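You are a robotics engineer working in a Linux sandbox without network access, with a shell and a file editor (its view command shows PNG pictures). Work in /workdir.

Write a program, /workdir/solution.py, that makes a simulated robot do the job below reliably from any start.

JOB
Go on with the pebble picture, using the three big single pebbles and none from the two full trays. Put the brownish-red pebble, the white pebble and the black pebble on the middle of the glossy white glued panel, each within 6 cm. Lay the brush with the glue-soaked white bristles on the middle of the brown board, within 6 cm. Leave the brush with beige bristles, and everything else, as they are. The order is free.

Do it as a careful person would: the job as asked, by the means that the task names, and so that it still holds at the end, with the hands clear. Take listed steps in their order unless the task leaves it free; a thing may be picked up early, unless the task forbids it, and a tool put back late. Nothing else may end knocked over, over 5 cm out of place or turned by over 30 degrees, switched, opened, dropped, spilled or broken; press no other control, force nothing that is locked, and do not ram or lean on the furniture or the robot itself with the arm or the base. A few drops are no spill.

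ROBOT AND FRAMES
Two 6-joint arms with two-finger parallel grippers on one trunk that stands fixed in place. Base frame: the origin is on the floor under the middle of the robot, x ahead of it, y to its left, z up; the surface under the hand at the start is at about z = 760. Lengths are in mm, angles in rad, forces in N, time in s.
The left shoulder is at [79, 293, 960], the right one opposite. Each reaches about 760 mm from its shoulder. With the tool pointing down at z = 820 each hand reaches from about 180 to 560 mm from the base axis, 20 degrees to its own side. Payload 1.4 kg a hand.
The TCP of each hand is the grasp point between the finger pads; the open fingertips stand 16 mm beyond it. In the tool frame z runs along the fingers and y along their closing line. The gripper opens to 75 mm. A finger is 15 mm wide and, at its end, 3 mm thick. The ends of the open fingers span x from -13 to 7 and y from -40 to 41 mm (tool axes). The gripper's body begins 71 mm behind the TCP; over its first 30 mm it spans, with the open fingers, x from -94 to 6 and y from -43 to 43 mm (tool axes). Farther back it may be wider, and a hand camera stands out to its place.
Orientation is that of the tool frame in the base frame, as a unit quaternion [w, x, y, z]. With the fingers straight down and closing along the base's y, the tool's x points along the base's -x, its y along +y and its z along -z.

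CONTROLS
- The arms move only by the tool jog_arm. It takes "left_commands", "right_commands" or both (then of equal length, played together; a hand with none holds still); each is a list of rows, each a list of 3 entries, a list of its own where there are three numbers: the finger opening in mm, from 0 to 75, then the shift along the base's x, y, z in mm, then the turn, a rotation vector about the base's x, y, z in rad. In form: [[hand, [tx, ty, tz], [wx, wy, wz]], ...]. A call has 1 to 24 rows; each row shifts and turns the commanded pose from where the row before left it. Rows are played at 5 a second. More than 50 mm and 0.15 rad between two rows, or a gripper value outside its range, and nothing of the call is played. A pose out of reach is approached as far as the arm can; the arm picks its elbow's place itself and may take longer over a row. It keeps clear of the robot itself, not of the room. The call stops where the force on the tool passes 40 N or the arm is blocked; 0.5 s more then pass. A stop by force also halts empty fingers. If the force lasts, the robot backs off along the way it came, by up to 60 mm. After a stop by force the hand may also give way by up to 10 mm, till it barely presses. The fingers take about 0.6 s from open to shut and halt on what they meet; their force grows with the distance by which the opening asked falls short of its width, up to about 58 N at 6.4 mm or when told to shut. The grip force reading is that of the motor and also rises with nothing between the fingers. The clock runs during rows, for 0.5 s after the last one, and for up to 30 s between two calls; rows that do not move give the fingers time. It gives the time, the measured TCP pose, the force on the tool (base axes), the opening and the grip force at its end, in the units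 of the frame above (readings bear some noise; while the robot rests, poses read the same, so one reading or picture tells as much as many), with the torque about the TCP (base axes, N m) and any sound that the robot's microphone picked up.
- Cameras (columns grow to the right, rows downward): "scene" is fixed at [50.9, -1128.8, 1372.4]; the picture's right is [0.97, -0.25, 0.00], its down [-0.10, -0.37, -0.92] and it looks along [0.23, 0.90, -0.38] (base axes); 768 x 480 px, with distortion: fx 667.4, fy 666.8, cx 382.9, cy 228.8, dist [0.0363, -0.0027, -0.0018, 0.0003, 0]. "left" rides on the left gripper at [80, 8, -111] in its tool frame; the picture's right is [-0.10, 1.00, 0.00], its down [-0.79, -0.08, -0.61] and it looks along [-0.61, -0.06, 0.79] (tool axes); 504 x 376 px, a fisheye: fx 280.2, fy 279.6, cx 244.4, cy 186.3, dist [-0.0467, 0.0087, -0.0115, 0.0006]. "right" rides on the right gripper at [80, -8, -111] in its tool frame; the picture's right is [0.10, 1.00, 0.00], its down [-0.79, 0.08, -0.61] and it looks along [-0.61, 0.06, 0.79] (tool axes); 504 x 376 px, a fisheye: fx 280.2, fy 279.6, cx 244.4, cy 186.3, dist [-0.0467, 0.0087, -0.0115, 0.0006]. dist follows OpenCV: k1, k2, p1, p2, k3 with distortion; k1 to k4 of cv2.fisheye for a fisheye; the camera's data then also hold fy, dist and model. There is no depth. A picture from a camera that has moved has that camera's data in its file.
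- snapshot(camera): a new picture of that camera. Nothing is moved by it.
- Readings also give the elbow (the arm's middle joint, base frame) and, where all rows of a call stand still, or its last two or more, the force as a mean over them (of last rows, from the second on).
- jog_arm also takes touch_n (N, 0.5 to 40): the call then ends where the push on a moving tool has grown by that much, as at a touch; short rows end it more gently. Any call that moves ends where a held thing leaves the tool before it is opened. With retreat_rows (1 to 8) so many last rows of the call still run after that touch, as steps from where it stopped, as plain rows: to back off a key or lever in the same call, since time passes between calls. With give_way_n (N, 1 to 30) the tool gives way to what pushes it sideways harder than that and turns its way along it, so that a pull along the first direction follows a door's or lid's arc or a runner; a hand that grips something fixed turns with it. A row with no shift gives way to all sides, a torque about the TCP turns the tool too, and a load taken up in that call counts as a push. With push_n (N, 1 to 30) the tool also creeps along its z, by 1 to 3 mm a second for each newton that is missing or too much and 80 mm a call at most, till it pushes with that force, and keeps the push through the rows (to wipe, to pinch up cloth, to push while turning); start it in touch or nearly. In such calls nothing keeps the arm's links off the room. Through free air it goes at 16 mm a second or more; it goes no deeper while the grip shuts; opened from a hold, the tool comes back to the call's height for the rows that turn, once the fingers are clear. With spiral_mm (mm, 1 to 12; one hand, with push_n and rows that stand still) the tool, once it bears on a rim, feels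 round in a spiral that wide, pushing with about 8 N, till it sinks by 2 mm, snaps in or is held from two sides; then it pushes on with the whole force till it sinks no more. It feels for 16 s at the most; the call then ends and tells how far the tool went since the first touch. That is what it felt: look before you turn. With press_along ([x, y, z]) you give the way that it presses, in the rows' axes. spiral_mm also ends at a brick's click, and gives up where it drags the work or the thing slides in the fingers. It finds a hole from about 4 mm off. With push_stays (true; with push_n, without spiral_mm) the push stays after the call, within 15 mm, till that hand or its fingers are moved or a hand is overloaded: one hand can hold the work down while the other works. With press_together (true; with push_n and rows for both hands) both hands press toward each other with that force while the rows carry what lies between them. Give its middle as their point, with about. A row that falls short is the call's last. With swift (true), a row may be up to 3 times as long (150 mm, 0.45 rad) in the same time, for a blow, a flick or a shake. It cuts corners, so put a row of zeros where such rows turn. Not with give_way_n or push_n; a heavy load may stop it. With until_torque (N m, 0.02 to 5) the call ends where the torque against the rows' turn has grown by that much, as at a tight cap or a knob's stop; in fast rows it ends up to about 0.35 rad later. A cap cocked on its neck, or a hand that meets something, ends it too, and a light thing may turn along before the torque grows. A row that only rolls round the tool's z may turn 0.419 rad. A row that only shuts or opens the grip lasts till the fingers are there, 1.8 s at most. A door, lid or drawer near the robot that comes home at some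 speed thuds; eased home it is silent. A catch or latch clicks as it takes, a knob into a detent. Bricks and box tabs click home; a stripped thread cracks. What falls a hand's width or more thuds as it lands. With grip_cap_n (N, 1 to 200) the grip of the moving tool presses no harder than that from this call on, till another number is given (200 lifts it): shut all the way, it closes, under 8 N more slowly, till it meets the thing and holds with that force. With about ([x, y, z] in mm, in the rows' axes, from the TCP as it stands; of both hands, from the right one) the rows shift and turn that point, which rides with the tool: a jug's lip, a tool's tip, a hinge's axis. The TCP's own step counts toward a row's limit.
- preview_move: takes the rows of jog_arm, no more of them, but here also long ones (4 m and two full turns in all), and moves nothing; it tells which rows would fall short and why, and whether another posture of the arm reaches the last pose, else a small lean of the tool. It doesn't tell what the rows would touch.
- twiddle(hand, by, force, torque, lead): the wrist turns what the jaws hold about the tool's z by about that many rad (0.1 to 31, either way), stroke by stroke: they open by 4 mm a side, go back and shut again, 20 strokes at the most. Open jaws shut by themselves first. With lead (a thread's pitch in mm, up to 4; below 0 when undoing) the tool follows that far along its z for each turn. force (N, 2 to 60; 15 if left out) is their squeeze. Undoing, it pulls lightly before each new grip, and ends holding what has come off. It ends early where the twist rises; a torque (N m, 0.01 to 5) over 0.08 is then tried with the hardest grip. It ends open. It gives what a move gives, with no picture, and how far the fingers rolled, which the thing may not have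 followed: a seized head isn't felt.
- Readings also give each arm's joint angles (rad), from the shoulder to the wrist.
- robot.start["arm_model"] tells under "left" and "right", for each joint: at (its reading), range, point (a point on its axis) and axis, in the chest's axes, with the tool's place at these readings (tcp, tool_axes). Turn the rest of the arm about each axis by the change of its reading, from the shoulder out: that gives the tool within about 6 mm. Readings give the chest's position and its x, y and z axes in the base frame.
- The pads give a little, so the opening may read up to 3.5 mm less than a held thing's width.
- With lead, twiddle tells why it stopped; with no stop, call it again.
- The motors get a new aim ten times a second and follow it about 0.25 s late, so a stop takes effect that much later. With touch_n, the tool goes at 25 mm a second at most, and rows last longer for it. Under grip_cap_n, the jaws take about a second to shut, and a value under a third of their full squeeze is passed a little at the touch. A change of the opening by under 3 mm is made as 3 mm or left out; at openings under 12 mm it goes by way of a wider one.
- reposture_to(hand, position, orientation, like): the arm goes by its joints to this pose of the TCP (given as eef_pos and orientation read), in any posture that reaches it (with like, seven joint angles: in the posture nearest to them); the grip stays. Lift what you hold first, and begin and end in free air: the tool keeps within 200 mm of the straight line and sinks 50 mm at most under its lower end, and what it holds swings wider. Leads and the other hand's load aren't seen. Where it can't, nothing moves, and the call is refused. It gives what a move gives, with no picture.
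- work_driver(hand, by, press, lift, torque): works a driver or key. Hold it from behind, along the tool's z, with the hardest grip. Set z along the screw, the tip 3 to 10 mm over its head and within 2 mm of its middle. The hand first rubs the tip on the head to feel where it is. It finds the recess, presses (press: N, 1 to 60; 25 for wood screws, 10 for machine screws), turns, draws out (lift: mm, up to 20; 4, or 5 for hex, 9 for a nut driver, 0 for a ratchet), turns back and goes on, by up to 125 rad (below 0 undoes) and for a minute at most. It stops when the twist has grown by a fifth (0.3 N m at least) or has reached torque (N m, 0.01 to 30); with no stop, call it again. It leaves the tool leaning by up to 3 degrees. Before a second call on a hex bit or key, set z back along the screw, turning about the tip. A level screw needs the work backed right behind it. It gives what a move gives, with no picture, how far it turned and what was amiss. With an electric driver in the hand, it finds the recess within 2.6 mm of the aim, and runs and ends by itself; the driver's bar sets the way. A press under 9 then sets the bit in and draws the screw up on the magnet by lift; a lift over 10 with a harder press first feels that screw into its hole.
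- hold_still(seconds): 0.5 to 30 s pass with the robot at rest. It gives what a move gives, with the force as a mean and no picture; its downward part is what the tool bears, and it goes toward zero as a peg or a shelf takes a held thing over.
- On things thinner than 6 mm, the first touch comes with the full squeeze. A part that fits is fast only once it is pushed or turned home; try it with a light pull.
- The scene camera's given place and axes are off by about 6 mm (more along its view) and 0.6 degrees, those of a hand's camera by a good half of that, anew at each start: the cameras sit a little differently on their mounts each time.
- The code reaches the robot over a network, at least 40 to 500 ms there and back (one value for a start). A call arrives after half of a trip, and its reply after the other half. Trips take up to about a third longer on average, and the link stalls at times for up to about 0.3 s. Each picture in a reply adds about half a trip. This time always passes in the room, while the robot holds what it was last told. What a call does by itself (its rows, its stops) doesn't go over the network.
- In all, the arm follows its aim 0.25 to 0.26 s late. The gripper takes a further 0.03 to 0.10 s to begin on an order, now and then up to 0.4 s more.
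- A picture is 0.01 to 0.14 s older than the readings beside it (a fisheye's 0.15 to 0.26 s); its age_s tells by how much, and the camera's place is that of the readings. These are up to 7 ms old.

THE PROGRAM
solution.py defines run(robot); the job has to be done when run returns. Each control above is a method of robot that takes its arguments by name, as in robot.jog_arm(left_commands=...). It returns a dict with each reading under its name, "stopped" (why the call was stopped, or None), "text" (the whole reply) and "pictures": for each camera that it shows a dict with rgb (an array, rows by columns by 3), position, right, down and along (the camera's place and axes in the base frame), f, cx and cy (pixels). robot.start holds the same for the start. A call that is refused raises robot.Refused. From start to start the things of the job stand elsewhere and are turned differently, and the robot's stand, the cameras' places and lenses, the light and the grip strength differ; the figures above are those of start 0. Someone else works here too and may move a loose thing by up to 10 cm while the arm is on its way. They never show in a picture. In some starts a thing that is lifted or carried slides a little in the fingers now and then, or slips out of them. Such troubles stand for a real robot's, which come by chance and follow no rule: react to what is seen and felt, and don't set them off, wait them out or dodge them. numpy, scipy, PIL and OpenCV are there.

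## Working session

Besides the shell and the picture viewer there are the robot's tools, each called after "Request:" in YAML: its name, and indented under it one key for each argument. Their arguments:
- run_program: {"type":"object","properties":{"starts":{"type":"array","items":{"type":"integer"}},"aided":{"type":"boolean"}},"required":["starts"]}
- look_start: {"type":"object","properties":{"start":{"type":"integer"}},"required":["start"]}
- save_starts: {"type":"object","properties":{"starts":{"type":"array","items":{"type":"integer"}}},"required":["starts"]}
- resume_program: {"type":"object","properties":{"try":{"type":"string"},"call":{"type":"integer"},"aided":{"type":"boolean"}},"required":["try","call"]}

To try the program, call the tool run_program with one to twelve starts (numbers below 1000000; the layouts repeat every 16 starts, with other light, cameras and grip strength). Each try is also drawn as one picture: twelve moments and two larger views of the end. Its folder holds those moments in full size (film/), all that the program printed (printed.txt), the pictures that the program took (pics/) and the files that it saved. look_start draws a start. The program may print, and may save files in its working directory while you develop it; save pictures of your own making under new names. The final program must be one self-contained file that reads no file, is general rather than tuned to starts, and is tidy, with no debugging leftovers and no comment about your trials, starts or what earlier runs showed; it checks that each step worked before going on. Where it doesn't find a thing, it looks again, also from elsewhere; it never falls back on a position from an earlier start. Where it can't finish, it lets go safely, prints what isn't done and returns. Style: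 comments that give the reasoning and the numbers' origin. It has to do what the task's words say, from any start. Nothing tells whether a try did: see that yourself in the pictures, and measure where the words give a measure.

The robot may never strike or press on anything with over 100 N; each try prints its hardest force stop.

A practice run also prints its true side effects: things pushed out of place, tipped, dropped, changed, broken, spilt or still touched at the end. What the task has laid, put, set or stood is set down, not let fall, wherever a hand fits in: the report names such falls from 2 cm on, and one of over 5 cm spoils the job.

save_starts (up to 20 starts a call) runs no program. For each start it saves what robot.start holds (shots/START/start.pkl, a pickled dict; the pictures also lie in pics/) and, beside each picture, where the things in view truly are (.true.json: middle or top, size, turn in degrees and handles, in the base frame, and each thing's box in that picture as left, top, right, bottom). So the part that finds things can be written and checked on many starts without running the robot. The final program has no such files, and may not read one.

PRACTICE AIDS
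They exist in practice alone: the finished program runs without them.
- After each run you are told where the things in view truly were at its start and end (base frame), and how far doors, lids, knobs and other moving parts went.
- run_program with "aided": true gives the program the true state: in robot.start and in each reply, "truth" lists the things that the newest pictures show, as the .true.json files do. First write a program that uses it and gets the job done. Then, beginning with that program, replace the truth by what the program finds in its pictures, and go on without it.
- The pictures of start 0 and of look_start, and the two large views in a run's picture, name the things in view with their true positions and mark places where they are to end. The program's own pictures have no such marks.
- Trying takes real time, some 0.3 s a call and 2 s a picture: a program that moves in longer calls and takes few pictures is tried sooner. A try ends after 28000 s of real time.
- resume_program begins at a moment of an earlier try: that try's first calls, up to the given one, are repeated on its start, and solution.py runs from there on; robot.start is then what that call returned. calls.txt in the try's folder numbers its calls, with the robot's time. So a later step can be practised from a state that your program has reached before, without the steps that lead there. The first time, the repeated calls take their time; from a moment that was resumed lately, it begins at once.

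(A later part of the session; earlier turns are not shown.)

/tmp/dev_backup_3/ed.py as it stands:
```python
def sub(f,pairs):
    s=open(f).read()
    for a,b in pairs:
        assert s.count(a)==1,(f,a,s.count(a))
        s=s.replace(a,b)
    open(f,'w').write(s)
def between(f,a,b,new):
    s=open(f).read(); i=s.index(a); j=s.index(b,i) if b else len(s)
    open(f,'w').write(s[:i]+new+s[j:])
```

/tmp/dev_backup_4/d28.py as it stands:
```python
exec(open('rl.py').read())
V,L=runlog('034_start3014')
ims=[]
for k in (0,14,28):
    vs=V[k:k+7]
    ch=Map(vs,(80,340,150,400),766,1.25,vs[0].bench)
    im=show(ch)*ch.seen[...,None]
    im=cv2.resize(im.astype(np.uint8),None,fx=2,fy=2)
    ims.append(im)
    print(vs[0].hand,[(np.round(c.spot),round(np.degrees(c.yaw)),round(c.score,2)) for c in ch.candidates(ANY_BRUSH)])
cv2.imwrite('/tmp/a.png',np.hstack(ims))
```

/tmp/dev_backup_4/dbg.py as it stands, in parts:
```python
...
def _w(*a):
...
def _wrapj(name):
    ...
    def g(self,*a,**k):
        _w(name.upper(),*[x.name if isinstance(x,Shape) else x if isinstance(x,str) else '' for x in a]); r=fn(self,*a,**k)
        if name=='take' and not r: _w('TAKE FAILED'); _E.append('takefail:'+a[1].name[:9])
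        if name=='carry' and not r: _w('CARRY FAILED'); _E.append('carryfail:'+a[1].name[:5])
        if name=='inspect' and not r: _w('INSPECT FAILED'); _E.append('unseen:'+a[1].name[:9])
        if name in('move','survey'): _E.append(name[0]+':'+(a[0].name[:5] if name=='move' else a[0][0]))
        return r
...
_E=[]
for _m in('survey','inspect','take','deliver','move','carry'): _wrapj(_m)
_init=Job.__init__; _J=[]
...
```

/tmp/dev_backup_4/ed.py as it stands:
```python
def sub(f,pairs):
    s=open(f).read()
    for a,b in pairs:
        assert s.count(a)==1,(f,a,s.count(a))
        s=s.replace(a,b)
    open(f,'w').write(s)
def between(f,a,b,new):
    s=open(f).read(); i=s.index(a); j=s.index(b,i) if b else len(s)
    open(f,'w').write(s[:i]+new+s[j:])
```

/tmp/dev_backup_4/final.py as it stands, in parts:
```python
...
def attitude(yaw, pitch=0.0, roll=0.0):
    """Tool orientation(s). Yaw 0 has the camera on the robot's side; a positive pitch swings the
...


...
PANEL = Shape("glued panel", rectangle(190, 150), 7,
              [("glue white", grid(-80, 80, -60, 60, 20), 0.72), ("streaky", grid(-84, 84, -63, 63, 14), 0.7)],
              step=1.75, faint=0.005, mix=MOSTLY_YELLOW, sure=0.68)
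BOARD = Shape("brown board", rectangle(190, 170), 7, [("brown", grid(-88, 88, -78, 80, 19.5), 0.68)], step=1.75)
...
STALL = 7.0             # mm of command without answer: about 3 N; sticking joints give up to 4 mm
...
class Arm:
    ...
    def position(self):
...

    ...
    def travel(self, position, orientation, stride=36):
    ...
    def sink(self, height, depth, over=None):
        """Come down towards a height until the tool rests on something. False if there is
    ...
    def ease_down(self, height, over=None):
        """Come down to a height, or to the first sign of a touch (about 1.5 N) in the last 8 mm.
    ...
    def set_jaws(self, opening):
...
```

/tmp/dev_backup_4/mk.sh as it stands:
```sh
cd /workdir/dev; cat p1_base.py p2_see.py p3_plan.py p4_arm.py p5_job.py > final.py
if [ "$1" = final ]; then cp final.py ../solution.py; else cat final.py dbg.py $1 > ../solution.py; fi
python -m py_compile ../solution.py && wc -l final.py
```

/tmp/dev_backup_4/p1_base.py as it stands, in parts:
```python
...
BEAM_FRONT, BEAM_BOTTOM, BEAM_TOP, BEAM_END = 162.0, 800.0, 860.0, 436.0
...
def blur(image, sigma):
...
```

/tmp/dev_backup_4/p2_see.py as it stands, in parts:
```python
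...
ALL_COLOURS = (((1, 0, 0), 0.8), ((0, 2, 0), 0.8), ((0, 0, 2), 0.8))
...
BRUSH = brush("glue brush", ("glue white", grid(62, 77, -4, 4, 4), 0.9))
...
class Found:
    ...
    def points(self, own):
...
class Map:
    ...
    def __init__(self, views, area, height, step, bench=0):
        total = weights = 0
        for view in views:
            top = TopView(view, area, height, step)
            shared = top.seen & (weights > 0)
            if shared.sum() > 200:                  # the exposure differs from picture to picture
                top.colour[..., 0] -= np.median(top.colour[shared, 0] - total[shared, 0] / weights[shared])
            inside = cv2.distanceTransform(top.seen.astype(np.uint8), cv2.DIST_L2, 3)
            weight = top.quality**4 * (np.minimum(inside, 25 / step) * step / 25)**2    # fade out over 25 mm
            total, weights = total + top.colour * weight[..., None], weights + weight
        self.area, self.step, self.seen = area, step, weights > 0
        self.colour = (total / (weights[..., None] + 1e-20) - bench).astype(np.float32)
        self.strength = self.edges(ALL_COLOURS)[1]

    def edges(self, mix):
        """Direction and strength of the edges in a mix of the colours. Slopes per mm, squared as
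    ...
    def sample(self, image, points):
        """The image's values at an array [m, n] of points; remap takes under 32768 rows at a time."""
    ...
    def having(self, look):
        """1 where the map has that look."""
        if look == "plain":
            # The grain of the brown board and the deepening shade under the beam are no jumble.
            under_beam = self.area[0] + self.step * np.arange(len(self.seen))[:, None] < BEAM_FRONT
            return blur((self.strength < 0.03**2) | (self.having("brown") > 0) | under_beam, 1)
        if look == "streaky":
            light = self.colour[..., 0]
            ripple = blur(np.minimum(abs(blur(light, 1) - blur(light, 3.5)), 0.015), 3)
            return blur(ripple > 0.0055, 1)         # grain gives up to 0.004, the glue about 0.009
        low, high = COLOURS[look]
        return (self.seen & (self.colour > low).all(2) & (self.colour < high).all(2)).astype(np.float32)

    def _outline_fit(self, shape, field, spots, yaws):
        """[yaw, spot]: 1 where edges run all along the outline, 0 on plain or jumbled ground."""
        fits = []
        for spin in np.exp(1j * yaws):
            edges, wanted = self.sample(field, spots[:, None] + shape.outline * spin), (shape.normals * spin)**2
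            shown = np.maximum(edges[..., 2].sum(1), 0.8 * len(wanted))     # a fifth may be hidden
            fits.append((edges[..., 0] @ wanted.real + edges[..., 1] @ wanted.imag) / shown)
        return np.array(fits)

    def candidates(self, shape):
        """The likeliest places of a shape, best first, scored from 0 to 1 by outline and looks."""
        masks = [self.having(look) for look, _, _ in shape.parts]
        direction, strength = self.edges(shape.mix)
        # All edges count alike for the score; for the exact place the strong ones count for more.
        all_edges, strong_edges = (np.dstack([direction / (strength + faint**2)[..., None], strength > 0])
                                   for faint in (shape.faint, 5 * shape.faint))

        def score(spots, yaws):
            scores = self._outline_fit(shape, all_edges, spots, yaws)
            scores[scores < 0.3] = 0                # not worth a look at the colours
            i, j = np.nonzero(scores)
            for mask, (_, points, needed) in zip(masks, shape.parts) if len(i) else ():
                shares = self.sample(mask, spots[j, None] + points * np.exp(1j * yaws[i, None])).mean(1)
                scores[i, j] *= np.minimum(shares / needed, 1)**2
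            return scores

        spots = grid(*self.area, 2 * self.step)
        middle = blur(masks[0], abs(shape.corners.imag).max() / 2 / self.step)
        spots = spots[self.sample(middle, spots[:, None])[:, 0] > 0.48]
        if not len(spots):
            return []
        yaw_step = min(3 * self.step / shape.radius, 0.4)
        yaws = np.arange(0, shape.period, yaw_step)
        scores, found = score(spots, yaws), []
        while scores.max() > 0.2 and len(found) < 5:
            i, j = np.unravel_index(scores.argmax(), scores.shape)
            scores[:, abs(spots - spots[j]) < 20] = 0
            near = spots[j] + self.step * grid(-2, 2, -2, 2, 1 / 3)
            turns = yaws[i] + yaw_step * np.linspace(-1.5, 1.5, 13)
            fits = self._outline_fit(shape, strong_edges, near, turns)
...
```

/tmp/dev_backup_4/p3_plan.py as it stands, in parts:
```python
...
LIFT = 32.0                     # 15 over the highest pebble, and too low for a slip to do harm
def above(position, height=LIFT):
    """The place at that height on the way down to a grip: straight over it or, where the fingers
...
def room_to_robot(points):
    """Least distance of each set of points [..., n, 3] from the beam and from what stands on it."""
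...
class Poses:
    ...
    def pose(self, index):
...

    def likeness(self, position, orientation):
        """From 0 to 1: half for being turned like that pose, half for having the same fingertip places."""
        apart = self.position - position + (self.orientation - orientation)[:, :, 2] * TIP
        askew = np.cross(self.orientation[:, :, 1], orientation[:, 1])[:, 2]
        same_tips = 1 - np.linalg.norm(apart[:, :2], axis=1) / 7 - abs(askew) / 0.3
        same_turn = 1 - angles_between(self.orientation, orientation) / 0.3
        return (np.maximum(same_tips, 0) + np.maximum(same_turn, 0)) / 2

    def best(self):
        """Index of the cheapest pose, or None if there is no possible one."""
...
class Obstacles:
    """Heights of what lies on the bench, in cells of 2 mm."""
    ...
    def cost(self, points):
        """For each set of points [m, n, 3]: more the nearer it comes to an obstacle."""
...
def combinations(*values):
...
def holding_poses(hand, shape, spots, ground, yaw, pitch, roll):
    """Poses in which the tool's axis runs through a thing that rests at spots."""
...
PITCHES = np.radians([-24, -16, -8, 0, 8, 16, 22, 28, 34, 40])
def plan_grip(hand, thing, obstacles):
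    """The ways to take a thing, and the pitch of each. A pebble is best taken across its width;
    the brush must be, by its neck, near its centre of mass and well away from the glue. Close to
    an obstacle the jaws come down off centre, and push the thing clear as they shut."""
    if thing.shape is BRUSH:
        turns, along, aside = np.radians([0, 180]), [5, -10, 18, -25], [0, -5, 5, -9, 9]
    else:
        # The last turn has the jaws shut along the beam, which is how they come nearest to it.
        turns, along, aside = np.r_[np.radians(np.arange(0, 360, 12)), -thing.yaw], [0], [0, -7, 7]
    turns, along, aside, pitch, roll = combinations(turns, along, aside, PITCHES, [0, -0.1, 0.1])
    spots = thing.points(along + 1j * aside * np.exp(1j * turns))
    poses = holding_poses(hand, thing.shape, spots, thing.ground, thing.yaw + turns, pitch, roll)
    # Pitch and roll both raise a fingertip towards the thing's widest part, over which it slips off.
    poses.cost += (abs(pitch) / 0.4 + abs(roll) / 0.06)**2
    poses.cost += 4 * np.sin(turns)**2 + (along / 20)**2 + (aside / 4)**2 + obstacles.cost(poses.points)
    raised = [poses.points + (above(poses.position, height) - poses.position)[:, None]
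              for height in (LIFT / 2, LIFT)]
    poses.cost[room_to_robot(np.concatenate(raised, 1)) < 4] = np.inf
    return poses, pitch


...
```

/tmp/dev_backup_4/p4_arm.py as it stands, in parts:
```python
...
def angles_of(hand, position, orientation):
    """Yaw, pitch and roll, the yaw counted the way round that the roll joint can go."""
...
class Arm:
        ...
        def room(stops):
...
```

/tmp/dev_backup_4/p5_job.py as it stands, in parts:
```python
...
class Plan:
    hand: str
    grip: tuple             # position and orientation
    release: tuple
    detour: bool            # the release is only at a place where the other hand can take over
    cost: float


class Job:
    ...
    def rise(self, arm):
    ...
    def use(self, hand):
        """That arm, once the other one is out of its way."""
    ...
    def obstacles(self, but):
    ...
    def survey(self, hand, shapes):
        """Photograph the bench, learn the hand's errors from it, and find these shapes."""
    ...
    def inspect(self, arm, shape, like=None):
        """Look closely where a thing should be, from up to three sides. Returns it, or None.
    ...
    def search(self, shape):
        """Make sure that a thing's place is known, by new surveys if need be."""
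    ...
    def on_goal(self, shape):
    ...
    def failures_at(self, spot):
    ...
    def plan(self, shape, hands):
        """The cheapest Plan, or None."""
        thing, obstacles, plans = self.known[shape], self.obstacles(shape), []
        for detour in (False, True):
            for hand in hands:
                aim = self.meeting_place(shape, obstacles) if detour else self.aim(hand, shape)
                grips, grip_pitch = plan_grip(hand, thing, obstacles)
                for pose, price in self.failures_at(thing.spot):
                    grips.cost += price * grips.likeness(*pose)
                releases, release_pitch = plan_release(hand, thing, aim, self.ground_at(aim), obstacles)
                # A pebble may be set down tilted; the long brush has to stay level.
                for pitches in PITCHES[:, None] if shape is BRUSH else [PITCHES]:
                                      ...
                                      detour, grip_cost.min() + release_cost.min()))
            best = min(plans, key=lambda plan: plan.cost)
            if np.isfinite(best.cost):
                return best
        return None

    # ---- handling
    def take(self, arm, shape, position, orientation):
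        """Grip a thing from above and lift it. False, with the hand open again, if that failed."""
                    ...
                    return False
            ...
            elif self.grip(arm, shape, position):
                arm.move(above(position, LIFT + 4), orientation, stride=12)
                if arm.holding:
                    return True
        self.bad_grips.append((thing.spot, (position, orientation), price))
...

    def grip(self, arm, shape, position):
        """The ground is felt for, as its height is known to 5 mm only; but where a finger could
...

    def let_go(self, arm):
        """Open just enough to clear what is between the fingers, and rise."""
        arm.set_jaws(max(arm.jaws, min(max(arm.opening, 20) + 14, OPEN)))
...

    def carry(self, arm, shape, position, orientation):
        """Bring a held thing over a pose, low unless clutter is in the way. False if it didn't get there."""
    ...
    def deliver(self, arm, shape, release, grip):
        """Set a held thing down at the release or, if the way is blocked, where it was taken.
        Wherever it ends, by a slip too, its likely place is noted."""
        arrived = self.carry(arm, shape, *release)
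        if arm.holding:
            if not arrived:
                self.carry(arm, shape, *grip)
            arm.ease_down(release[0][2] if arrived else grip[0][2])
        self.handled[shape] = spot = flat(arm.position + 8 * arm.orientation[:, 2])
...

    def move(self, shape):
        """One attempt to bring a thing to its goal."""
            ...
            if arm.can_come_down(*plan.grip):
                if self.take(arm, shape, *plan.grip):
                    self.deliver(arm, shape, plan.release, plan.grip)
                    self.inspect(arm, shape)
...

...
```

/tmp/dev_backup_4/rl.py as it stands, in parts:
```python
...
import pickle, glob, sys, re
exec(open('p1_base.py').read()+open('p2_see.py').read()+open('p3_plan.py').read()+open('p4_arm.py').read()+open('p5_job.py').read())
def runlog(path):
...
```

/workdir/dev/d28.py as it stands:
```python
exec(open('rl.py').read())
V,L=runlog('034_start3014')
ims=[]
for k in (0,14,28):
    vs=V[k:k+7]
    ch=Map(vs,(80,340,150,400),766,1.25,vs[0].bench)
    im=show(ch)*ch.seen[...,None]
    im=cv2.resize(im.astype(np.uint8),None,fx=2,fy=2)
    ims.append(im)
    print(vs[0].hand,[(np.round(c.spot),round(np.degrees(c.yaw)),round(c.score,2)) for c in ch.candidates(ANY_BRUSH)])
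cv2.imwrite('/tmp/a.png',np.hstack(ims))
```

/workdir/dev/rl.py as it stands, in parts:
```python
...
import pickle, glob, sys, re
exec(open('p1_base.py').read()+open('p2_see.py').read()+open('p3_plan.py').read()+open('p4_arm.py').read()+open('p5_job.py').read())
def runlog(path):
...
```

```bash
cd /workdir/dev; export OMP_NUM_THREADS=1; python - <<'E'
from ed import *
sub('p2_see.py',[
("""        self.strength = self.edges(ALL_COLOURS)[1]
""","""        self.strength = self.edges(ALL_COLOURS)[1]
        self.under_beam = area[0] + step * np.arange(len(self.seen))[:, None] < BEAM_FRONT
"""),
("""            under_beam = self.area[0] + self.step * np.arange(len(self.seen))[:, None] < BEAM_FRONT
            return blur((self.strength < 0.03**2) | (self.having("brown") > 0) | under_beam, 1)
""","""            return blur((self.strength < 0.03**2) | (self.having("brown") > 0) | self.under_beam, 1)
"""),
("""            edges, wanted = self.sample(field, spots[:, None] + shape.outline * spin), (shape.normals * spin)**2
            shown = np.maximum(edges[..., 2].sum(1), 0.8 * len(wanted))     # a fifth may be hidden
""","""            outline = spots[:, None] + shape.outline * spin
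            edges, wanted = self.sample(field, outline), (shape.normals * spin)**2
            # A fifth may be hidden, and besides half of what a brush has under the beam.
            excused = 0.5 * (outline.real < BEAM_FRONT).sum(1) if shape is BRUSH else 0
            shown = np.maximum(edges[..., 2].sum(1), 0.8 * len(wanted) - excused)
"""),
("""        direction, strength = self.edges(shape.mix)
""","""        middle = blur(masks[0], abs(shape.corners.imag).max() / 2 / self.step)
        if shape is BRUSH:      # an end under the beam counts as nearly right; a brush seen whole still wins
            masks = [np.maximum(mask, np.float32(0.85) * self.under_beam) for mask in masks]
        direction, strength = self.edges(shape.mix)
"""),
("""        middle = blur(masks[0], abs(shape.corners.imag).max() / 2 / self.step)
        spots = spots[""","""        spots = spots["""),
])
E
sed -i 's/ch.candidates(ANY_BRUSH)/ch.candidates(BRUSH)/' d28.py; python d28.py
```

```text
left [(np.complex128(193+269j), 161, 0.84), (np.complex128(175+275j), 160, 0.73)]
left [(np.complex128(195+269j), 161, 0.84), (np.complex128(175+275j), 161, 0.71)]
left [(np.complex128(193+267j), 161, 0.8), (np.complex128(175+273j), 160, 0.69)]
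```

```bash
cd /workdir/dev; export OMP_NUM_THREADS=1; python - <<'E'
from ed import *
sub('p3_plan.py',[
("""    raised = [poses.points + (above(poses.position, height) - poses.position)[:, None]
              for height in (LIFT / 2, LIFT)]
    poses.cost[room_to_robot(np.concatenate(raised, 1)) < 4] = np.inf
    return poses, pitch
""","""    poses.require_way_down()
    return poses, pitch


def plan_rake(hand, thing, obstacles):
    \"\"\"The ways to get hold of a brush that lies too close along the beam for the jaws to span it:
    the fingertips come down behind its handle or, where the beam leaves no room for that, on it.\"\"\"
    along, behind, yaw, pitch = combinations(np.arange(-75, 31, 7.5), np.arange(0, 25, 4), [0, -0.2, 0.2], PITCHES[:4])
    poses = holding_poses(hand, thing.shape, thing.points(along) - behind, thing.ground, yaw, pitch, 0)
    poses.cost += (along / 30)**2 + ((24 - behind) / 8)**2 + obstacles.cost(poses.points)
    poses.require_way_down()
    return poses
"""),
("""    def likeness(self, position, orientation):
""","""    def require_way_down(self):
        raised = [self.points + (above(self.position, height) - self.position)[:, None]
                  for height in (LIFT / 2, LIFT)]
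        self.cost[room_to_robot(np.concatenate(raised, 1)) < 4] = np.inf

    def likeness(self, position, orientation):
"""),
])
E
cat > d30.py <<'E'
import sys
exec(open('rl.py').read())
ob=Obstacles([],np.array([700+0j]))
for y in (270,160):
    print('y',y,'yaw',*['%9d'%a for a in (0,30,45,60,75,90,105,120,150,180,-150,-122,-110,-83,-60,-33)])
    for x in range(130,231,10):
        row=[]
        for a in (0,30,45,60,75,90,105,120,150,180,-150,-122,-110,-83,-60,-33):
            t=Found(BRUSH,x+1j*y,np.radians(a),1)
            P,pitch=plan_grip('left',t,ob)
            R=plan_rake('left',t,ob)
            row.append(('%3.0f'%P.cost.min() if np.isfinite(P.cost.min()) else '  .')+('/%2.0f'%R.cost.min() if np.isfinite(R.cost.min()) else '/ .')+'   ')
        print('x',x,'       ',*row)
R=plan_rake('left',Found(BRUSH,180+229j,np.radians(-83),1),ob); p,o=R.pose(R.best()); print(p,np.degrees(angles_of('left',p,o)),R.room[R.best()])
R=plan_rake('left',Found(BRUSH,165+229j,np.radians(-83),1),ob); p,o=R.pose(R.best()); print(p,np.degrees(angles_of('left',p,o)),R.room[R.best()])
E
python d30.py
```

```text
y 270 yaw         0        30        45        60        75        90       105       120       150       180      -150      -122      -110       -83       -60       -33
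x 130           ./ .      ./ .      ./ .      ./ .      ./ .      ./ .      ./ .      ./15      ./ 6      ./ 5      ./ 6      ./16      ./ .      ./ .      ./ .      ./ .   
x 140           ./11      ./13      ./ .      ./ .      ./ .      ./ .      ./20      ./10      ./ 4      7/ 4      ./ 4      ./11      ./17      ./ .      ./ .      ./11   
x 150           4/ 6      ./ 7      ./ 9      ./12      ./ .      ./ .      ./14      ./ 7      ./ 3      3/ 3      ./ 3      ./ 7      ./12      ./ .      ./11      ./ 6   
x 160           2/ 2      ./ 3      ./ 5      ./ 7      ./10      ./14      ./ 9      ./ 4      5/ 2      3/ 2      5/ 2      ./ 5      ./ 8      ./12      ./ 6      ./ 3   
x 170           1/ 1      3/ 1      9/ 2      ./ 3      ./ 5      ./ 8      ./ 5     18/ 2      2/ 1      1/ 1      2/ 1     17/ 2      ./ 4      ./ 7      ./ 3      3/ 1   
x 180           1/ 1      1/ 1      3/ 1     11/ 1      ./ 2      ./ 3      ./ 2      8/ 1      1/ 1      1/ 1      1/ 1      7/ 1     16/ 2      ./ 3     11/ 1      1/ 1   
x 190           1/ 0      1/ 0      1/ 0      4/ 1     12/ 1      ./ 1     12/ 1      4/ 0      1/ 0      1/ 0      0/ 0      3/ 1      8/ 1     18/ 1      4/ 0      1/ 0   
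x 200           1/ 0      0/ 0      1/ 0      2/ 0      5/ 0     10/ 0      5/ 0      2/ 0      1/ 0      1/ 0      0/ 0      1/ 0      4/ 0      9/ 0      2/ 0      1/ 0   
x 210           0/ 0      0/ 0      0/ 0      1/ 0      2/ 0      4/ 0      2/ 0      1/ 0      0/ 0      0/ 0      0/ 0      1/ 0      1/ 0      3/ 0      1/ 0      0/ 0   
x 220           0/ 0      0/ 0      0/ 0      0/ 0      1/ 0      1/ 0      0/ 0      0/ 0      0/ 0      0/ 0      0/ 0      0/ 0      1/ 0      0/ 0      0/ 0      0/ 0   
x 230           0/ 0      0/ 0      0/ 0      0/ 0      1/ 0      0/ 0      0/ 0      0/ 0      0/ 0      0/ 0      0/ 0      0/ 0      0/ 0      0/ 0      0/ 0      0/ 0   
y 160 yaw         0        30        45        60        75        90       105       120       150       180      -150      -122      -110       -83       -60       -33
x 130           ./15      ./ .      ./ .      ./ .      ./ .      ./ .      ./ .      ./15      ./ 6      ./ 5      ./ 6      ./14      ./ .      ./ .      ./ .      ./ .   
x 140           ./ 8      ./11      ./14      ./ .      ./ .      ./ .      ./20      ./10      ./ 4      5/ 3      ./ 4      ./ 9      ./16      ./ .      ./ .      ./11   
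x 150           3/ 4      ./ 6      ./ 8      ./11      ./ .      ./ .      ./14      ./ 7      ./ 3      2/ 2      ./ 3      ./ 6      ./11      ./ .      ./11      ./ 6   
x 160           1/ 2      ./ 2      ./ 4      ./ 6      ./10      ./14      ./ 9      ./ 4      5/ 2      2/ 2      5/ 2      ./ 4      ./ 7      ./12      ./ 6      ./ 3   
x 170           1/ 1      3/ 1      9/ 1      ./ 3      ./ 5      ./ 7      ./ 5     18/ 2      2/ 1      1/ 1      2/ 1     17/ 2      ./ 4      ./ 7      ./ 3      3/ 1   
x 180           0/ 0      1/ 1      3/ 1     12/ 1      ./ 2      ./ 3      ./ 2      8/ 1      1/ 1      0/ 0      2/ 1      7/ 1     17/ 2      ./ 3     11/ 1      1/ 1   
x 190           0/ 0      1/ 0      1/ 0      4/ 0     16/ 0      ./ 1     12/ 0      4/ 0      0/ 0      0/ 0      1/ 0      3/ 0     11/ 0     18/ 1      4/ 0      1/ 0   
x 200           0/ 0      0/ 0      1/ 0      2/ 0      8/ 0      9/ 0      5/ 0      2/ 0      0/ 0      0/ 0      0/ 0      2/ 0      7/ 0      8/ 0      2/ 0      0/ 0   
x 210           0/ 0      0/ 0      0/ 0      1/ 0      5/ 0      4/ 0      2/ 0      0/ 0      0/ 0      0/ 0      0/ 0      1/ 0      4/ 0      3/ 0      1/ 0      0/ 0   
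x 220           0/ 0      0/ 0      0/ 0      0/ 0      2/ 0      1/ 0      0/ 0      0/ 0      0/ 0      0/ 0      0/ 0      1/ 0      2/ 0      0/ 0      0/ 0      0/ 0   
x 230           0/ 0      0/ 0      0/ 0      0/ 0      1/ 0      0/ 0      0/ 0      0/ 0      0/ 0      0/ 0      0/ 0      0/ 0      1/ 0      0/ 0      0/ 0      0/ 0   
[171.92915719 206.66771159 777.65041054] [ 9.54166404e-15 -2.40000000e+01  0.00000000e+00] 11.278259805477653
[165.84317727 199.22361545 777.65041054] [-9.54166404e-15 -2.40000000e+01  0.00000000e+00] 5.6660732439568
```

```bash
cd /workdir/dev; export OMP_NUM_THREADS=1; python - <<'E'
from ed import *
sub('p3_plan.py',[
("""    along, behind, yaw, pitch = combinations(np.arange(-75, 31, 7.5), np.arange(0, 25, 4), [0, -0.2, 0.2], PITCHES[:4])
""","""    along, behind, yaw, pitch = combinations(range(-75, 31, 7), range(0, 25, 4), [0, -0.2, 0.2], PITCHES[:4])
""")])
sub('p5_job.py',[
("""    release: tuple
    detour: bool            # the release is only at a place where the other hand can take over
""","""    release: tuple          # None: the fingers don't grip there, but rake the thing away from the beam
    detour: bool            # it only brings the thing to where a hand can take it to its goal
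"""),
("""        thing, obstacles, plans = self.known[shape], self.obstacles(shape), []
        for detour in (False, True):
""","""        thing, obstacles, plans = self.known[shape], self.obstacles(shape), []

        def mind_failures(poses):
            for pose, price in self.failures_at(thing.spot):
                poses.cost += price * poses.likeness(*pose)

        for detour in (False, True):
"""),
("""                for pose, price in self.failures_at(thing.spot):
                    grips.cost += price * grips.likeness(*pose)
""","""                mind_failures(grips)
"""),
("""            best = min(plans, key=lambda plan: plan.cost)
            if np.isfinite(best.cost):
                return best
        return None
""","""            if any(np.isfinite(plan.cost) for plan in plans):
                break
        # Raking costs as much as a grip that leaves the hand 5 mm to the beam, or as two failed ones.
        for hand in hands if shape is BRUSH and thing.spot.real < BEAM_FRONT + 50 else ():
            mind_failures(rakes := plan_rake(hand, thing, obstacles))
            plans.append(Plan(hand, rakes.pose(rakes.cost.argmin()), None, True, rakes.cost.min() + 12))
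        best = min(plans, key=lambda plan: plan.cost)
        return best if np.isfinite(best.cost) else None
"""),
("""                arm.move(above(position, LIFT + 4), orientation, stride=12)
                if arm.holding:
""","""                # A brush that reaches under the beam (40 high) is drawn out at half the height first.
                out = max(BEAM_FRONT + 12 - thing.points(shape.corners).real.min(), 0) * (shape is BRUSH)
                if out:
                    arm.move(position + [out, 0, LIFT / 2], orientation, stride=12)
                arm.move(above(position + [out, 0, 0], LIFT + 4), orientation, stride=12)
                if arm.holding:
"""),
("""    def let_go(self, arm):
""","""    def rake(self, arm, position, orientation):
        \"\"\"Draw the brush out to 75 from the beam, the fingertips resting as lightly as at a touch.\"\"\"
        brush = self.known[BRUSH]
        self.handled[BRUSH] = brush.spot
        self.bad_grips.append((brush.spot, (position, orientation), 6))     # in case that it stays there
        arm.set_jaws(12)
        if arm.travel(above(position), orientation, stride=25) and arm.sink(position[2], 12, position):
            arm.move([BEAM_FRONT + 75, position[1], arm.position[2] - STALL], orientation, stride=8)
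            self.known[BRUSH] = replace(brush, spot=brush.spot + arm.position[0] - position[0])
        arm.move(above(arm.position, LIFT + STALL), orientation, stride=12)

    def let_go(self, arm):
"""),
("""        \"\"\"Set a held thing down at the release or, if the way is blocked, where it was taken.
        Wherever it ends, by a slip too, its likely place is noted.\"\"\"
        arrived = self.carry(arm, shape, *release)
        if arm.holding:
            if not arrived:
                self.carry(arm, shape, *grip)
""","""        \"\"\"Set a held thing down at the release or, if the way is blocked, where it was lifted.
        Wherever it ends, by a slip too, its likely place is noted.\"\"\"
        back = np.r_[arm.position[:2], grip[0][2]]
        arrived = self.carry(arm, shape, *release)
        if arm.holding:
            if not arrived:
                self.carry(arm, shape, back, grip[1])
"""),
("""                if self.take(arm, shape, *plan.grip):
""","""                if plan.release is None:
                    self.rake(arm, *plan.grip)
                elif self.take(arm, shape, *plan.grip):
"""),
])
sub('dbg.py',[("for _m in('survey','inspect','take','deliver','move','carry')","for _m in('survey','inspect','take','deliver','move','carry','rake')"),
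("        if name in('move','survey')","        if name=='rake': _E.append('RAKE')\n        if name in('move','survey')")])
E
cat > x_push.py <<'E'

CASES=[(185,230,-83),(170,230,87),(160,260,-110),(175,240,170),(175,240,-10),(150,250,-122)]
def _truth(job):
    r=job.arms['left'].robot.snapshot(camera='scene')
    for t in r.get('truth',{}).get('things',[]) if isinstance(r.get('truth'),dict) else r.get('truth',[]):
        if t['name']=='glue brush': return '%s yaw %s tilt %s'%(t['centre'],t['yaw'],t.get('tilt'))
def _lay(job,x,y,yaw):
    arm=job.use('left'); ob=job.obstacles(BRUSH)
    for _ in range(5):
        if not job.search(BRUSH): return
        th=job.inspect(arm,BRUSH)
        if not th: continue
        g,gp=plan_grip('left',th,ob)
        for xx in range(x,260,5):
            r,rp=plan_grip('left',Found(BRUSH,xx+1j*y,yaw,1),ob); c=g.cost+r.cost
            if c.min()<8: break
        else: yaw+=np.pi; continue
        i=c.argmin(); arm.set_jaws(38)
        if not job.take(arm,BRUSH,*g.pose(i)): continue
        p,o=r.pose(i)
        if not job.carry(arm,BRUSH,p+[80,0,0],o): job.let_go(arm); continue
        arm.move(p+[80,0,12],o,12); arm.move(p+[0,0,12],o,12); arm.ease_down(p[2]); job.let_go(arm)
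        break
    if xx>x:
        job.rise(arm); arm.set_jaws(40 if abs(np.cos(yaw))<.25 else 12); o=attitude(0,-.42)
        arm.travel([xx+45,y,815],o); arm.sink(778,12); z=arm.position[2]
        arm.move([x+19,y,z-3],o,8); arm.move([x+60,y,z+20],o,12); arm.move([x+70,y,z+50],o,12)
    job.known[BRUSH]=Found(BRUSH,x+70+1j*y,yaw,1)
def _jr(job):
    job.survey('left',[PANEL,BOARD,BRUSH]); job.surveys['right']=9
    for x,y,yaw in CASES:
        _w('CASE',x,y,yaw); _lay(job,x,y,np.radians(yaw)); job.bad_grips.clear(); job.handled.clear(); job.misses.clear()
        _w('GO'); t=_truth(job); _E.clear()
        for _ in range(7):
            if not job.on_goal(BRUSH): job.move(BRUSH)
        print('case',x,y,yaw,'|',t,'|',*_E,'|',job.on_goal(BRUSH),_truth(job)); _E.clear()
Job.run=_jr
E
bash mk.sh x_push.py; awk 'length>118' final.py
```

```text
1376 final.py
```

Request:
run_program:
  starts: [0]
  aided: true

```text
start 0: the program ran to its end; ended at 1352 s after 1033 calls; force stops 2, the hardest at 40 N; side effects: none; picture: runs/035_start0/film.png
truly, at the start (base frame, mm): large veined round pebble middle [320.0, -117.0, 768.0], turned -68.0 degrees; glued panel top [521.0, -152.0, 768.0], turned 137.0 degrees; large chipped pebble middle [227.0, 85.0, 767.0], turned -111.0 degrees; large veined round pebble middle [240.0, -167.0, 766.0], turned 148.0 degrees; glue brush middle [299.0, 225.0, 764.0], turned 142.0 degrees; brown board top [488.0, 144.0, 768.0], turned 8.0 degrees; painted board middle [489.0, 139.0, 764.0], turned 8.0 degrees; paint brush middle [385.0, 399.0, 764.0], turned 88.0 degrees; bare panel middle [515.0, 350.0, 764.0], turned -88.0 degrees; glued panel middle [523.0, -154.0, 764.0], turned 137.0 degrees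; paper sheet middle [550.0, -100.0, 760.0], its own corners [[402.0, 5.0, 760.0], [401.0, -205.0, 761.0], [698.0, -205.0, 761.0], [699.0, 5.0, 760.0]], 100% lying open; veined round pebble middle [391.0, -390.0, 767.0], turned 66.0 degrees; small veined angular pebble middle [415.0, -380.0, 767.0], turned 22.0 degrees; chipped pebble middle [406.0, -390.0, 768.0], turned 111.0 degrees; large angular pebble middle [429.0, -391.0, 771.0], turned -136.0 degrees; round pebble middle [400.0, -406.0, 769.0], turned -29.0 degrees
truly, at the end (base frame, mm): large veined round pebble middle [320.0, -117.0, 768.0], turned -68.0 degrees; glued panel top [521.0, -152.0, 768.0], turned 137.0 degrees; large chipped pebble middle [227.0, 85.0, 767.0], turned -111.0 degrees; large veined round pebble middle [240.0, -167.0, 766.0], turned 148.0 degrees; glue brush middle [484.0, 128.0, 772.0], turned -111.0 degrees; brown board top [494.0, 143.0, 768.0], turned 8.0 degrees; painted board middle [495.0, 138.0, 764.0], turned 8.0 degrees; veined round pebble middle [391.0, -390.0, 767.0], turned 66.0 degrees; round pebble middle [400.0, -406.0, 769.0], turned -29.0 degrees; speckled round pebble middle [399.0, -423.0, 767.0], turned -142.0 degrees; chipped pebble middle [406.0, -390.0, 768.0], turned 111.0 degrees; small veined round pebble middle [399.0, -437.0, 767.0], turned -80.0 degrees; speckled round pebble middle [400.0, -455.0, 767.0], turned 147.0 degrees; small veined angular pebble middle [415.0, -380.0, 767.0], turned 22.0 degrees; speckled long pebble middle [412.0, -429.0, 766.0], turned 34.0 degrees; veined angular pebble middle [418.0, -414.0, 767.0], turned 40.0 degrees
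case 185 230 -83 | [244.0, 230.0, 764.0] yaw -82.0 tilt 0 | m:glue  | True [482.0, 147.0, 772.0] yaw -36.0 tilt 0
case 170 230 87 | [238.0, 245.0, 764.0] yaw 87.0 tilt 0 | STOP:stopped in row 3 (left hand): the force on the tool passed its limit a m:glue  | True [476.0, 148.0, 772.0] yaw 99.0 tilt 0
case 160 260 -110 | [212.0, 260.0, 764.0] yaw -110.0 tilt 0 | m:glue  m:glue  | True [507.0, 172.0, 772.0] yaw 71.0 tilt 0
case 175 240 170 | [188.0, 241.0, 764.0] yaw 170.0 tilt 0 | m:glue  m:glue  | True [500.0, 154.0, 772.0] yaw 69.0 tilt 0
case 175 240 -10 | [177.0, 240.0, 764.0] yaw -10.0 tilt 0 | m:glue  takefail:glue brus m:glue  m:glue  | True [503.0, 165.0, 772.0] yaw -111.0 tilt 0
case 150 250 -122 | [194.0, 248.0, 764.0] yaw -121.0 tilt 0 | m:glue  RAKE m:glue  m:glue  RAKE m:glue  m:glue  | True [484.0, 128.0, 772.0] yaw -111.0 tilt 0
Not done: the brownish-red pebble was not seen on the middle of the glued panel.
Not done: the white pebble was not seen on the middle of the glued panel.
Not done: the black pebble was not seen on the middle of the glued panel.
 t=1350
```

```bash
cd /workdir/runs/035_start0; grep -n "CASE\|GO$\|stop\|RAKE" log.txt | cut -c1-220; awk '/CASE 185/,/GO$/' log.txt | tail -22 | cut -c1-170
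```

```text
20:  32.7 # 22 CASE 185 230 -83
50: 132.3 # 87      stop left stopped in row 6 (left hand): the force on the tool passed its limit at 40 N (the readings are from after the stop); the commanded pose is now the measured one
53: 134.6 # 88 GO
89: 200.7 #147 CASE 170 230 87
125: 287.3 #211 GO
129: 291.1 #215      stop left stopped in row 3 (left hand): the force on the tool passed its limit at 40 N (the readings are from after the stop); the commanded pose is now the measured one
165: 352.4 #271 CASE 160 260 -110
199: 433.9 #332 GO
245: 529.5 #398 CASE 175 240 170
287: 643.1 #495 GO
335: 742.1 #568 CASE 175 240 -10
394: 882.0 #680 GO
467:1003.2 #769 CASE 150 250 -122
520:1150.2 #891 GO
542:1183.2 #911 RAKE   
579:1245.4 #952 RAKE   
  78.1 # 51     l hover err [1.5 -1.4 -1.5] n 8 -> None [293.3 226.8 777.3] (-38 0 5) op 37.0 gf 0 lead [-1.3 3.0 -2.5]
  80.8 # 53     l set_jaws 0 n 2 -> None [292.3 227.1 776.3] (-38 0 5) op 13.3 gf 28 lead [-0.3 2.7 -1.5]
  82.8 # 54     l move err [-3.1 0.6 -3.0] n 1 -> True [288.8 228.9 811.9] (-38 -1 5) op 13.3 gf 28 lead [3.2 -0.7 3.2]
  82.8 # 54 CARRY  glue brush  
  90.0 # 56     l move err [-2.1 -0.2 -2.8] n 2 -> True [319.8 225.0 808.0] (96 1 7) op 13.3 gf 27 lead [2.2 0.4 3.3]
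  91.5 # 57     l move err [1.1 0.4 1.9] n 1 -> True [323.0 225.6 792.7] (97 0 5) op 13.2 gf 27 lead [-1.2 -0.4 -2.2]
  94.6 # 58     l move err [0.6 1.4 -1.1] n 1 -> True [242.5 226.6 789.7] (98 0 6) op 13.2 gf 27 lead [-0.6 -1.6 1.3]
  96.5 # 60     l sink dz 6.4 n 2 -> False [242.9 226.5 785.2] (97 0 6) op 13.2 gf 27 lead [-1.0 -1.4 -1.1]
 100.9 # 64     l relax  n 1 -> None [243.0 226.5 779.5] (97 0 6) op 13.2 gf 28 lead [-1.1 -1.4 -1.4]
 100.9 # 64     l ease_down dz 0.7 n 6 -> None [243.0 226.5 779.5] (97 0 6) op 13.2 gf 28 lead [-1.1 -1.4 -1.4]
 100.9 # 64     TRACE 9.4/-1.0 6.4/-1.1 4.5/-1.2 2.6/-1.3 0.7/-1.4
 102.9 # 66     l set_jaws 34 n 2 -> None [242.6 226.8 778.9] (98 0 6) op 34.2 gf 0 lead [-0.7 -1.8 -0.8]
 104.8 # 67     l move err [-4.3 1.5 -3.3] n 1 -> True [238.3 228.3 811.6] (98 0 6) op 34.2 gf 0 lead [4.2 -1.5 3.5]
 106.3 # 68     l move err [-5.6 2.4 -1.7] n 1 -> True [232.7 230.7 878.3] (98 0 7) op 34.2 gf 0 lead [5.6 -2.6 1.8]
 108.1 # 70     l set_jaws 40 n 2 -> None [233.5 230.9 879.1] (98 0 6) op 40.2 gf 0 lead [4.8 -2.8 1.0]
 114.9 # 72     l move err [0.2 -0.8 0.9] n 2 -> True [285.2 229.2 815.9] (0 -24 -1) op 40.2 gf 0 lead [-0.3 0.8 -0.9]
 126.5 # 85     l sink dz -1.6 n 13 -> True [285.8 229.2 776.4] (0 -24 -1) op 40.2 gf 0 lead [-0.8 0.7 -9.7]
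 130.6 # 86     l move err [70.0 -0.9 1.3] n 1 -> True [274.0 229.1 774.7] (-2 -10 0) op 40.3 gf 0 lead [0.0 0.0 0.0]
 132.3 # 87      stop left stopped in row 6 (left hand): the force on the tool passed its limit at 40 N (the readings are from after the stop); the commanded pose is now 
 132.3 # 87     l move err [32.5 -2.8 -19.5] n 1 -> False [277.5 227.2 776.9] (-2 -13 0) op 40.2 gf 0 lead [0.0 0.0 0.0]
 134.6 # 88     l move err [-9.1 0.2 -3.3] n 1 -> True [245.9 230.2 823.1] (0 -26 0) op 40.2 gf 0 lead [9.3 -0.2 3.6]
 134.6 # 88 GO
```

```bash
cd /workdir/runs/035_start0; awk '/CASE 150/,0' log.txt | awk '/GO$/,0' | grep -v "look\|relax" | head -90 | cut -c1-160
```

```text
1150.2 #891 GO
1150.2 #892 MOVE glue brush
1150.2 #892 INSPECT  brown board 
1152.8 #894     l set_jaws 75.0 n 2 -> None [228.4 272.5 780.8] (0 -13 7) op 73.7 gf 0 lead [0.3 -25.0 -3.7]
1158.1 #895     l move err [-63.3 2.8 6.0] n 1 -> True [412.4 244.1 927.9] (-81 -6 -6) op 75.0 gf 0 lead [0.0 0.0 0.0]
1158.1 #897   find brown board [57] 760.0 (492+148j) => 492.8 148.1 yaw 99  score 0.92
1158.1 #897 INSPECT  glue brush 
1166.9 #899     l move err [3.2 -0.7 -1.1] n 2 -> True [209.3 225.2 903.0] (59 0 -1) op 75.0 gf 0 lead [-3.2 0.7 0.9]
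1166.9 #901   find glue brush [58] 760.0 (220+250j) => 175.2 246.8 yaw 244  score 0.59
1171.4 #902     l move err [0.8 -0.1 -2.8] n 1 -> True [230.4 251.6 903.8] (11 -15 0) op 75.0 gf 0 lead [-1.0 0.1 2.7]
1171.4 #904   find glue brush [59] 760.0 (220+250j) => 174.8 248.9 yaw 245  score 0.81
1171.4 #904 MOVE glue brush
1171.4 #904 INSPECT  glue brush 
1177.8 #906      TEXT left hand out of reach, approached as far as the arm can: row 4 (row 4: the arm would meet the robot's body; short by 2.0 mm and 0.07 rad)
1179.3 #906     l move err [7.3 -3.9 -0.2] n 2 -> True [203.3 262.8 903.9] (-121 -3 1) op 75.0 gf 0 lead [0.0 0.0 0.0]
1179.3 #908   find glue brush [60] 760.0 (175+249j) => 175.8 250.4 yaw 244  score 0.85
1183.2 #910     l set_jaws 38.0 n 2 -> None [201.9 263.4 903.0] (-121 -3 1) op 38.2 gf 0 lead [1.4 -0.5 0.9]
1183.2 #911     l can_come_down err [23.9 -23.2 125.4] n 1 -> True [201.9 263.4 903.0] (-121 -3 1) op 38.2 gf 0 lead [1.4 -0.5 0.9]
1183.2 #911 RAKE   
1186.3 #913     l set_jaws 12 n 2 -> None [201.8 263.2 903.0] (-121 -3 0) op 12.2 gf 0 lead [1.5 -0.3 0.9]
1186.3 #914      TEXT left hand out of reach, approached as far as the arm can: row 19 (row 19: the arm would meet the robot's body; short by 3.0 mm and 0.07 ra
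1190.9 #915      TEXT left hand out of reach, approached as far as the arm can: row 1 (row 1: the arm would meet the robot's body; short by 3.0 mm and 0.052 rad
1191.8 #915     l move err [2.1 -4.1 28.0] n 2 -> True [186.1 282.4 837.7] (-38 -18 0) op 12.2 gf 0 lead [0.0 0.0 0.0]
1192.7 #917      TEXT left hand out of reach, approached as far as the arm can: row 1 (row 1: the arm would meet the robot's body; short by 5.0 mm and 0.0 rad)
1199.8 #925      TEXT left hand out of reach, approached as far as the arm can: row 1 (row 1: the arm would meet the robot's body; short by 3.0 mm and 0.0 rad)
1200.7 #926      TEXT left hand out of reach, approached as far as the arm can: row 1 (row 1: the arm would meet the robot's body; short by 6.0 mm and 0.0 rad)
1202.5 #928      TEXT left hand out of reach, approached as far as the arm can: row 1 (row 1: the arm would meet the robot's body; short by 5.0 mm and 0.0 rad)
1203.4 #929      TEXT left hand out of reach, approached as far as the arm can: row 1 (row 1: the arm would meet the robot's body; short by 5.0 mm and 0.0 rad)
1204.3 #930      TEXT left hand out of reach, approached as far as the arm can: row 1 (row 1: the arm would meet the robot's body; short by 6.0 mm and 0.0 rad)
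1205.2 #931      TEXT left hand out of reach, approached as far as the arm can: row 1 (row 1: the arm would meet the robot's body; short by 5.0 mm and 0.0 rad)
1206.1 #931     l sink dz 16.8 n 16 -> True [181.3 287.0 794.5] (-38 -17 0) op 12.2 gf 0 lead [0.0 0.0 0.0]
1209.2 #932     l move err [-1.0 1.1 -0.7] n 1 -> True [236.0 287.6 786.8] (-1 -24 0) op 12.2 gf 0 lead [1.0 -1.1 0.7]
1211.1 #933     l move err [-3.6 0.9 -4.1] n 1 -> True [232.4 288.5 821.7] (0 -25 0) op 12.2 gf 0 lead [3.7 -0.9 4.3]
1211.1 #933 MOVE glue brush
1211.1 #933 INSPECT  brown board 
1213.5 #935     l set_jaws 75.0 n 2 -> None [232.9 288.8 822.0] (1 -25 0) op 75.0 gf 0 lead [3.2 -1.2 3.9]
1219.0 #936     l move err [-2.1 -1.0 1.4] n 1 -> True [474.2 240.4 923.3] (-80 8 0) op 75.0 gf 0 lead [2.1 1.1 -1.4]
1219.0 #938   find brown board [61] 760.0 (493+148j) => 495.3 148.2 yaw 99  score 0.96
1219.0 #938 INSPECT  glue brush 
1227.9 #940     l move err [1.9 1.1 0.4] n 2 -> True [221.9 227.4 904.5] (59 1 -1) op 75.0 gf 0 lead [-2.0 -0.9 -0.6]
1227.9 #942   find glue brush [62] 760.0 (234+250j) => 174.4 247.2 yaw 244  score 0.71
1227.9 #942 MOVE glue brush
1227.9 #942 INSPECT  glue brush 
1230.9 #943     l move err [-3.1 2.2 -2.5] n 1 -> True [243.9 229.7 902.0] (60 0 0) op 75.0 gf 0 lead [3.0 -2.4 2.7]
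1240.1 #945     l move err [1.0 0.3 -0.5] n 2 -> True [248.0 287.2 898.4] (-120 7 0) op 75.0 gf 0 lead [-0.9 -0.2 0.5]
1240.1 #946      TEXT left hand out of reach, approached as far as the arm can: row 3 (row 3: the arm would meet the robot's body; short by 13.0 mm and 0.0 rad)
1241.4 #946     l move err [14.2 -0.5 0.6] n 1 -> True [211.5 286.5 899.5] (-121 8 0) op 75.0 gf 0 lead [0.0 0.0 0.0]
1241.4 #948   find glue brush [63] 760.0 (174+247j) => 175.4 248.6 yaw 244  score 0.83
1245.4 #950     l set_jaws 38.0 n 2 -> None [210.0 286.1 899.4] (-120 8 0) op 37.2 gf 0 lead [1.6 0.4 0.1]
1245.4 #951      TEXT left hand would fall short: row 4, 5, 6, 7, 8 (row 4: the arm would meet the robot's body; short by 8.0 mm and 0.157 rad; another posture 
1245.4 #951     l can_come_down err [28.4 2.3 121.8] n 1 -> False [210.0 286.1 899.4] (-120 8 0) op 37.2 gf 0 lead [1.6 0.4 0.1]
1245.4 #952     l can_come_down err [28.4 0.3 121.8] n 1 -> True [210.0 286.1 899.4] (-120 8 0) op 37.2 gf 0 lead [1.6 0.4 0.1]
1245.4 #952 RAKE   
1248.7 #954     l set_jaws 12 n 2 -> None [209.8 285.9 899.4] (-120 8 0) op 12.2 gf 0 lead [1.8 0.7 0.1]
1250.2 #955     l move err [-5.4 0.9 -1.2] n 1 -> True [216.6 286.7 898.2] (-120 8 -1) op 12.2 gf 0 lead [5.4 -0.9 1.4]
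1258.7 #957     l move err [-3.9 1.7 -0.9] n 2 -> True [218.1 287.6 808.8] (11 -24 1) op 12.2 gf 0 lead [3.9 -1.6 1.0]
1260.2 #958     l move err [-3.6 1.6 -2.2] n 1 -> True [180.4 287.5 807.4] (12 -25 0) op 12.2 gf 0 lead [3.7 -1.7 2.4]
1272.7 #972     l sink dz 5.9 n 14 -> True [169.8 284.4 783.5] (13 -28 -1) op 12.4 gf 1 lead [11.2 4.8 -20.5]
1276.2 #973     l move err [-20.3 -1.0 8.1] n 1 -> True [216.7 284.8 784.7] (11 -25 1) op 12.2 gf 0 lead [20.6 1.2 -7.7]
1278.1 #974     l move err [-2.9 2.1 -3.0] n 1 -> True [213.8 286.9 820.7] (11 -19 0) op 12.2 gf 0 lead [2.2 -2.2 2.5]
1278.1 #974 MOVE glue brush
1278.1 #974 INSPECT  brown board 
1280.6 #976     l set_jaws 75.0 n 2 -> None [213.6 286.7 821.2] (11 -19 0) op 75.0 gf 0 lead [2.4 -1.9 2.1]
1285.9 #977     l move err [-2.1 2.3 0.4] n 1 -> True [460.7 239.6 922.3] (-70 8 1) op 75.0 gf 0 lead [2.1 -2.3 -0.4]
1285.9 #979   find brown board [64] 760.0 (495+148j) => 491.3 147.7 yaw 97  score 0.90
1285.9 #979 INSPECT  glue brush 
1294.8 #981     l move err [0.3 1.7 -0.1] n 2 -> True [206.2 242.4 906.5] (59 -7 -1) op 75.0 gf 0 lead [-0.3 -1.7 -0.0]
1294.8 #983   find glue brush [65] 760.0 (211+249j) => 200.3 245.9 yaw 242  score 0.77
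1299.2 #985     l set_jaws 38.0 n 2 -> None [206.2 242.4 906.5] (60 -7 -1) op 37.2 gf 0 lead [-0.3 -1.7 -0.1]
1299.2 #986     l can_come_down err [-7.0 -28.7 128.8] n 1 -> True [206.2 242.4 906.5] (60 -7 -1) op 37.2 gf 0 lead [-0.3 -1.7 -0.1]
1299.2 #986 TAKE  glue brush  
1302.0 #987     l move err [-1.5 1.2 0.7] n 1 -> True [211.8 272.4 810.4] (63 -16 0) op 37.2 gf 0 lead [1.5 -1.3 -0.6]
1302.0 #989   find glue brush [66] 760.0 (200+246j) => 199.6 245.7 yaw 242  score 0.95
1313.1 #1000     l sink dz -0.1 n 11 -> True [213.7 271.7 777.7] (63 -16 0) op 37.2 gf 0 lead [-1.0 -4.7 -7.6]
1322.2 #1009     l hover err [2.6 0.7 1.5] n 9 -> None [215.2 271.7 779.2] (63 -16 0) op 37.2 gf 0 lead [-1.1 -3.3 -2.4]
1325.0 #1011     l set_jaws 0 n 2 -> None [212.0 270.9 778.8] (63 -17 1) op 14.4 gf 31 lead [2.2 -2.5 -1.8]
1326.7 #1012     l move err [-5.2 0.9 -2.8] n 1 -> True [228.4 271.9 791.0] (63 -16 0) op 14.4 gf 31 lead [5.1 -1.1 2.9]
1328.2 #1013     l move err [-4.9 0.8 -3.8] n 1 -> True [228.7 271.7 809.9] (63 -16 0) op 14.4 gf 31 lead [4.8 -0.9 3.9]
1328.2 #1013 DELIVER  glue brush  
1328.2 #1013 CARRY  glue brush  
1332.7 #1014     l move err [-1.1 3.2 1.2] n 1 -> True [491.3 154.1 819.0] (70 -15 -1) op 14.4 gf 30 lead [1.0 -3.2 -1.4]
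1339.0 #1021     l sink dz 4.4 n 7 -> False [491.5 154.6 790.1] (70 -16 -1) op 14.4 gf 30 lead [0.9 -3.8 -4.6]
1342.5 #1024     l ease_down dz 0.4 n 10 -> None [491.6 153.6 786.1] (70 -16 -1) op 14.4 gf 30 lead [0.8 -2.8 -2.7]
1342.5 #1024     TRACE 29.5/-2.6 26.2/-4.3 21.9/-5.1 17.9/-6.1 12.5/-5.7 8.9/-6.2 4.4/-4.6 1.7/-3.9 0.1/-4.4
1344.4 #1026     l set_jaws 34 n 2 -> None [491.4 153.5 786.1] (70 -16 -1) op 34.4 gf 0 lead [1.0 -2.7 -2.7]
1346.3 #1027     l move err [-5.0 2.2 -9.1] n 1 -> True [486.4 155.7 813.0] (71 -16 1) op 34.4 gf 0 lead [5.0 -2.2 9.5]
1346.3 #1027 INSPECT  glue brush
1348.3 #1029     l set_jaws 75.0 n 2 -> None [486.6 155.9 813.4] (71 -16 1) op 74.4 gf 0 lead [4.8 -2.4 9.1]
1350.4 #1030     l move err [-2.9 3.8 -7.0] n 1 -> True [474.2 131.4 905.1] (60 -1 0) op 74.4 gf 0 lead [2.7 -3.9 7.0]
1350.4 #1032   find glue brush [67] 768.0 (491+152j) => 482.8 124.7 yaw 248  score 0.96
```

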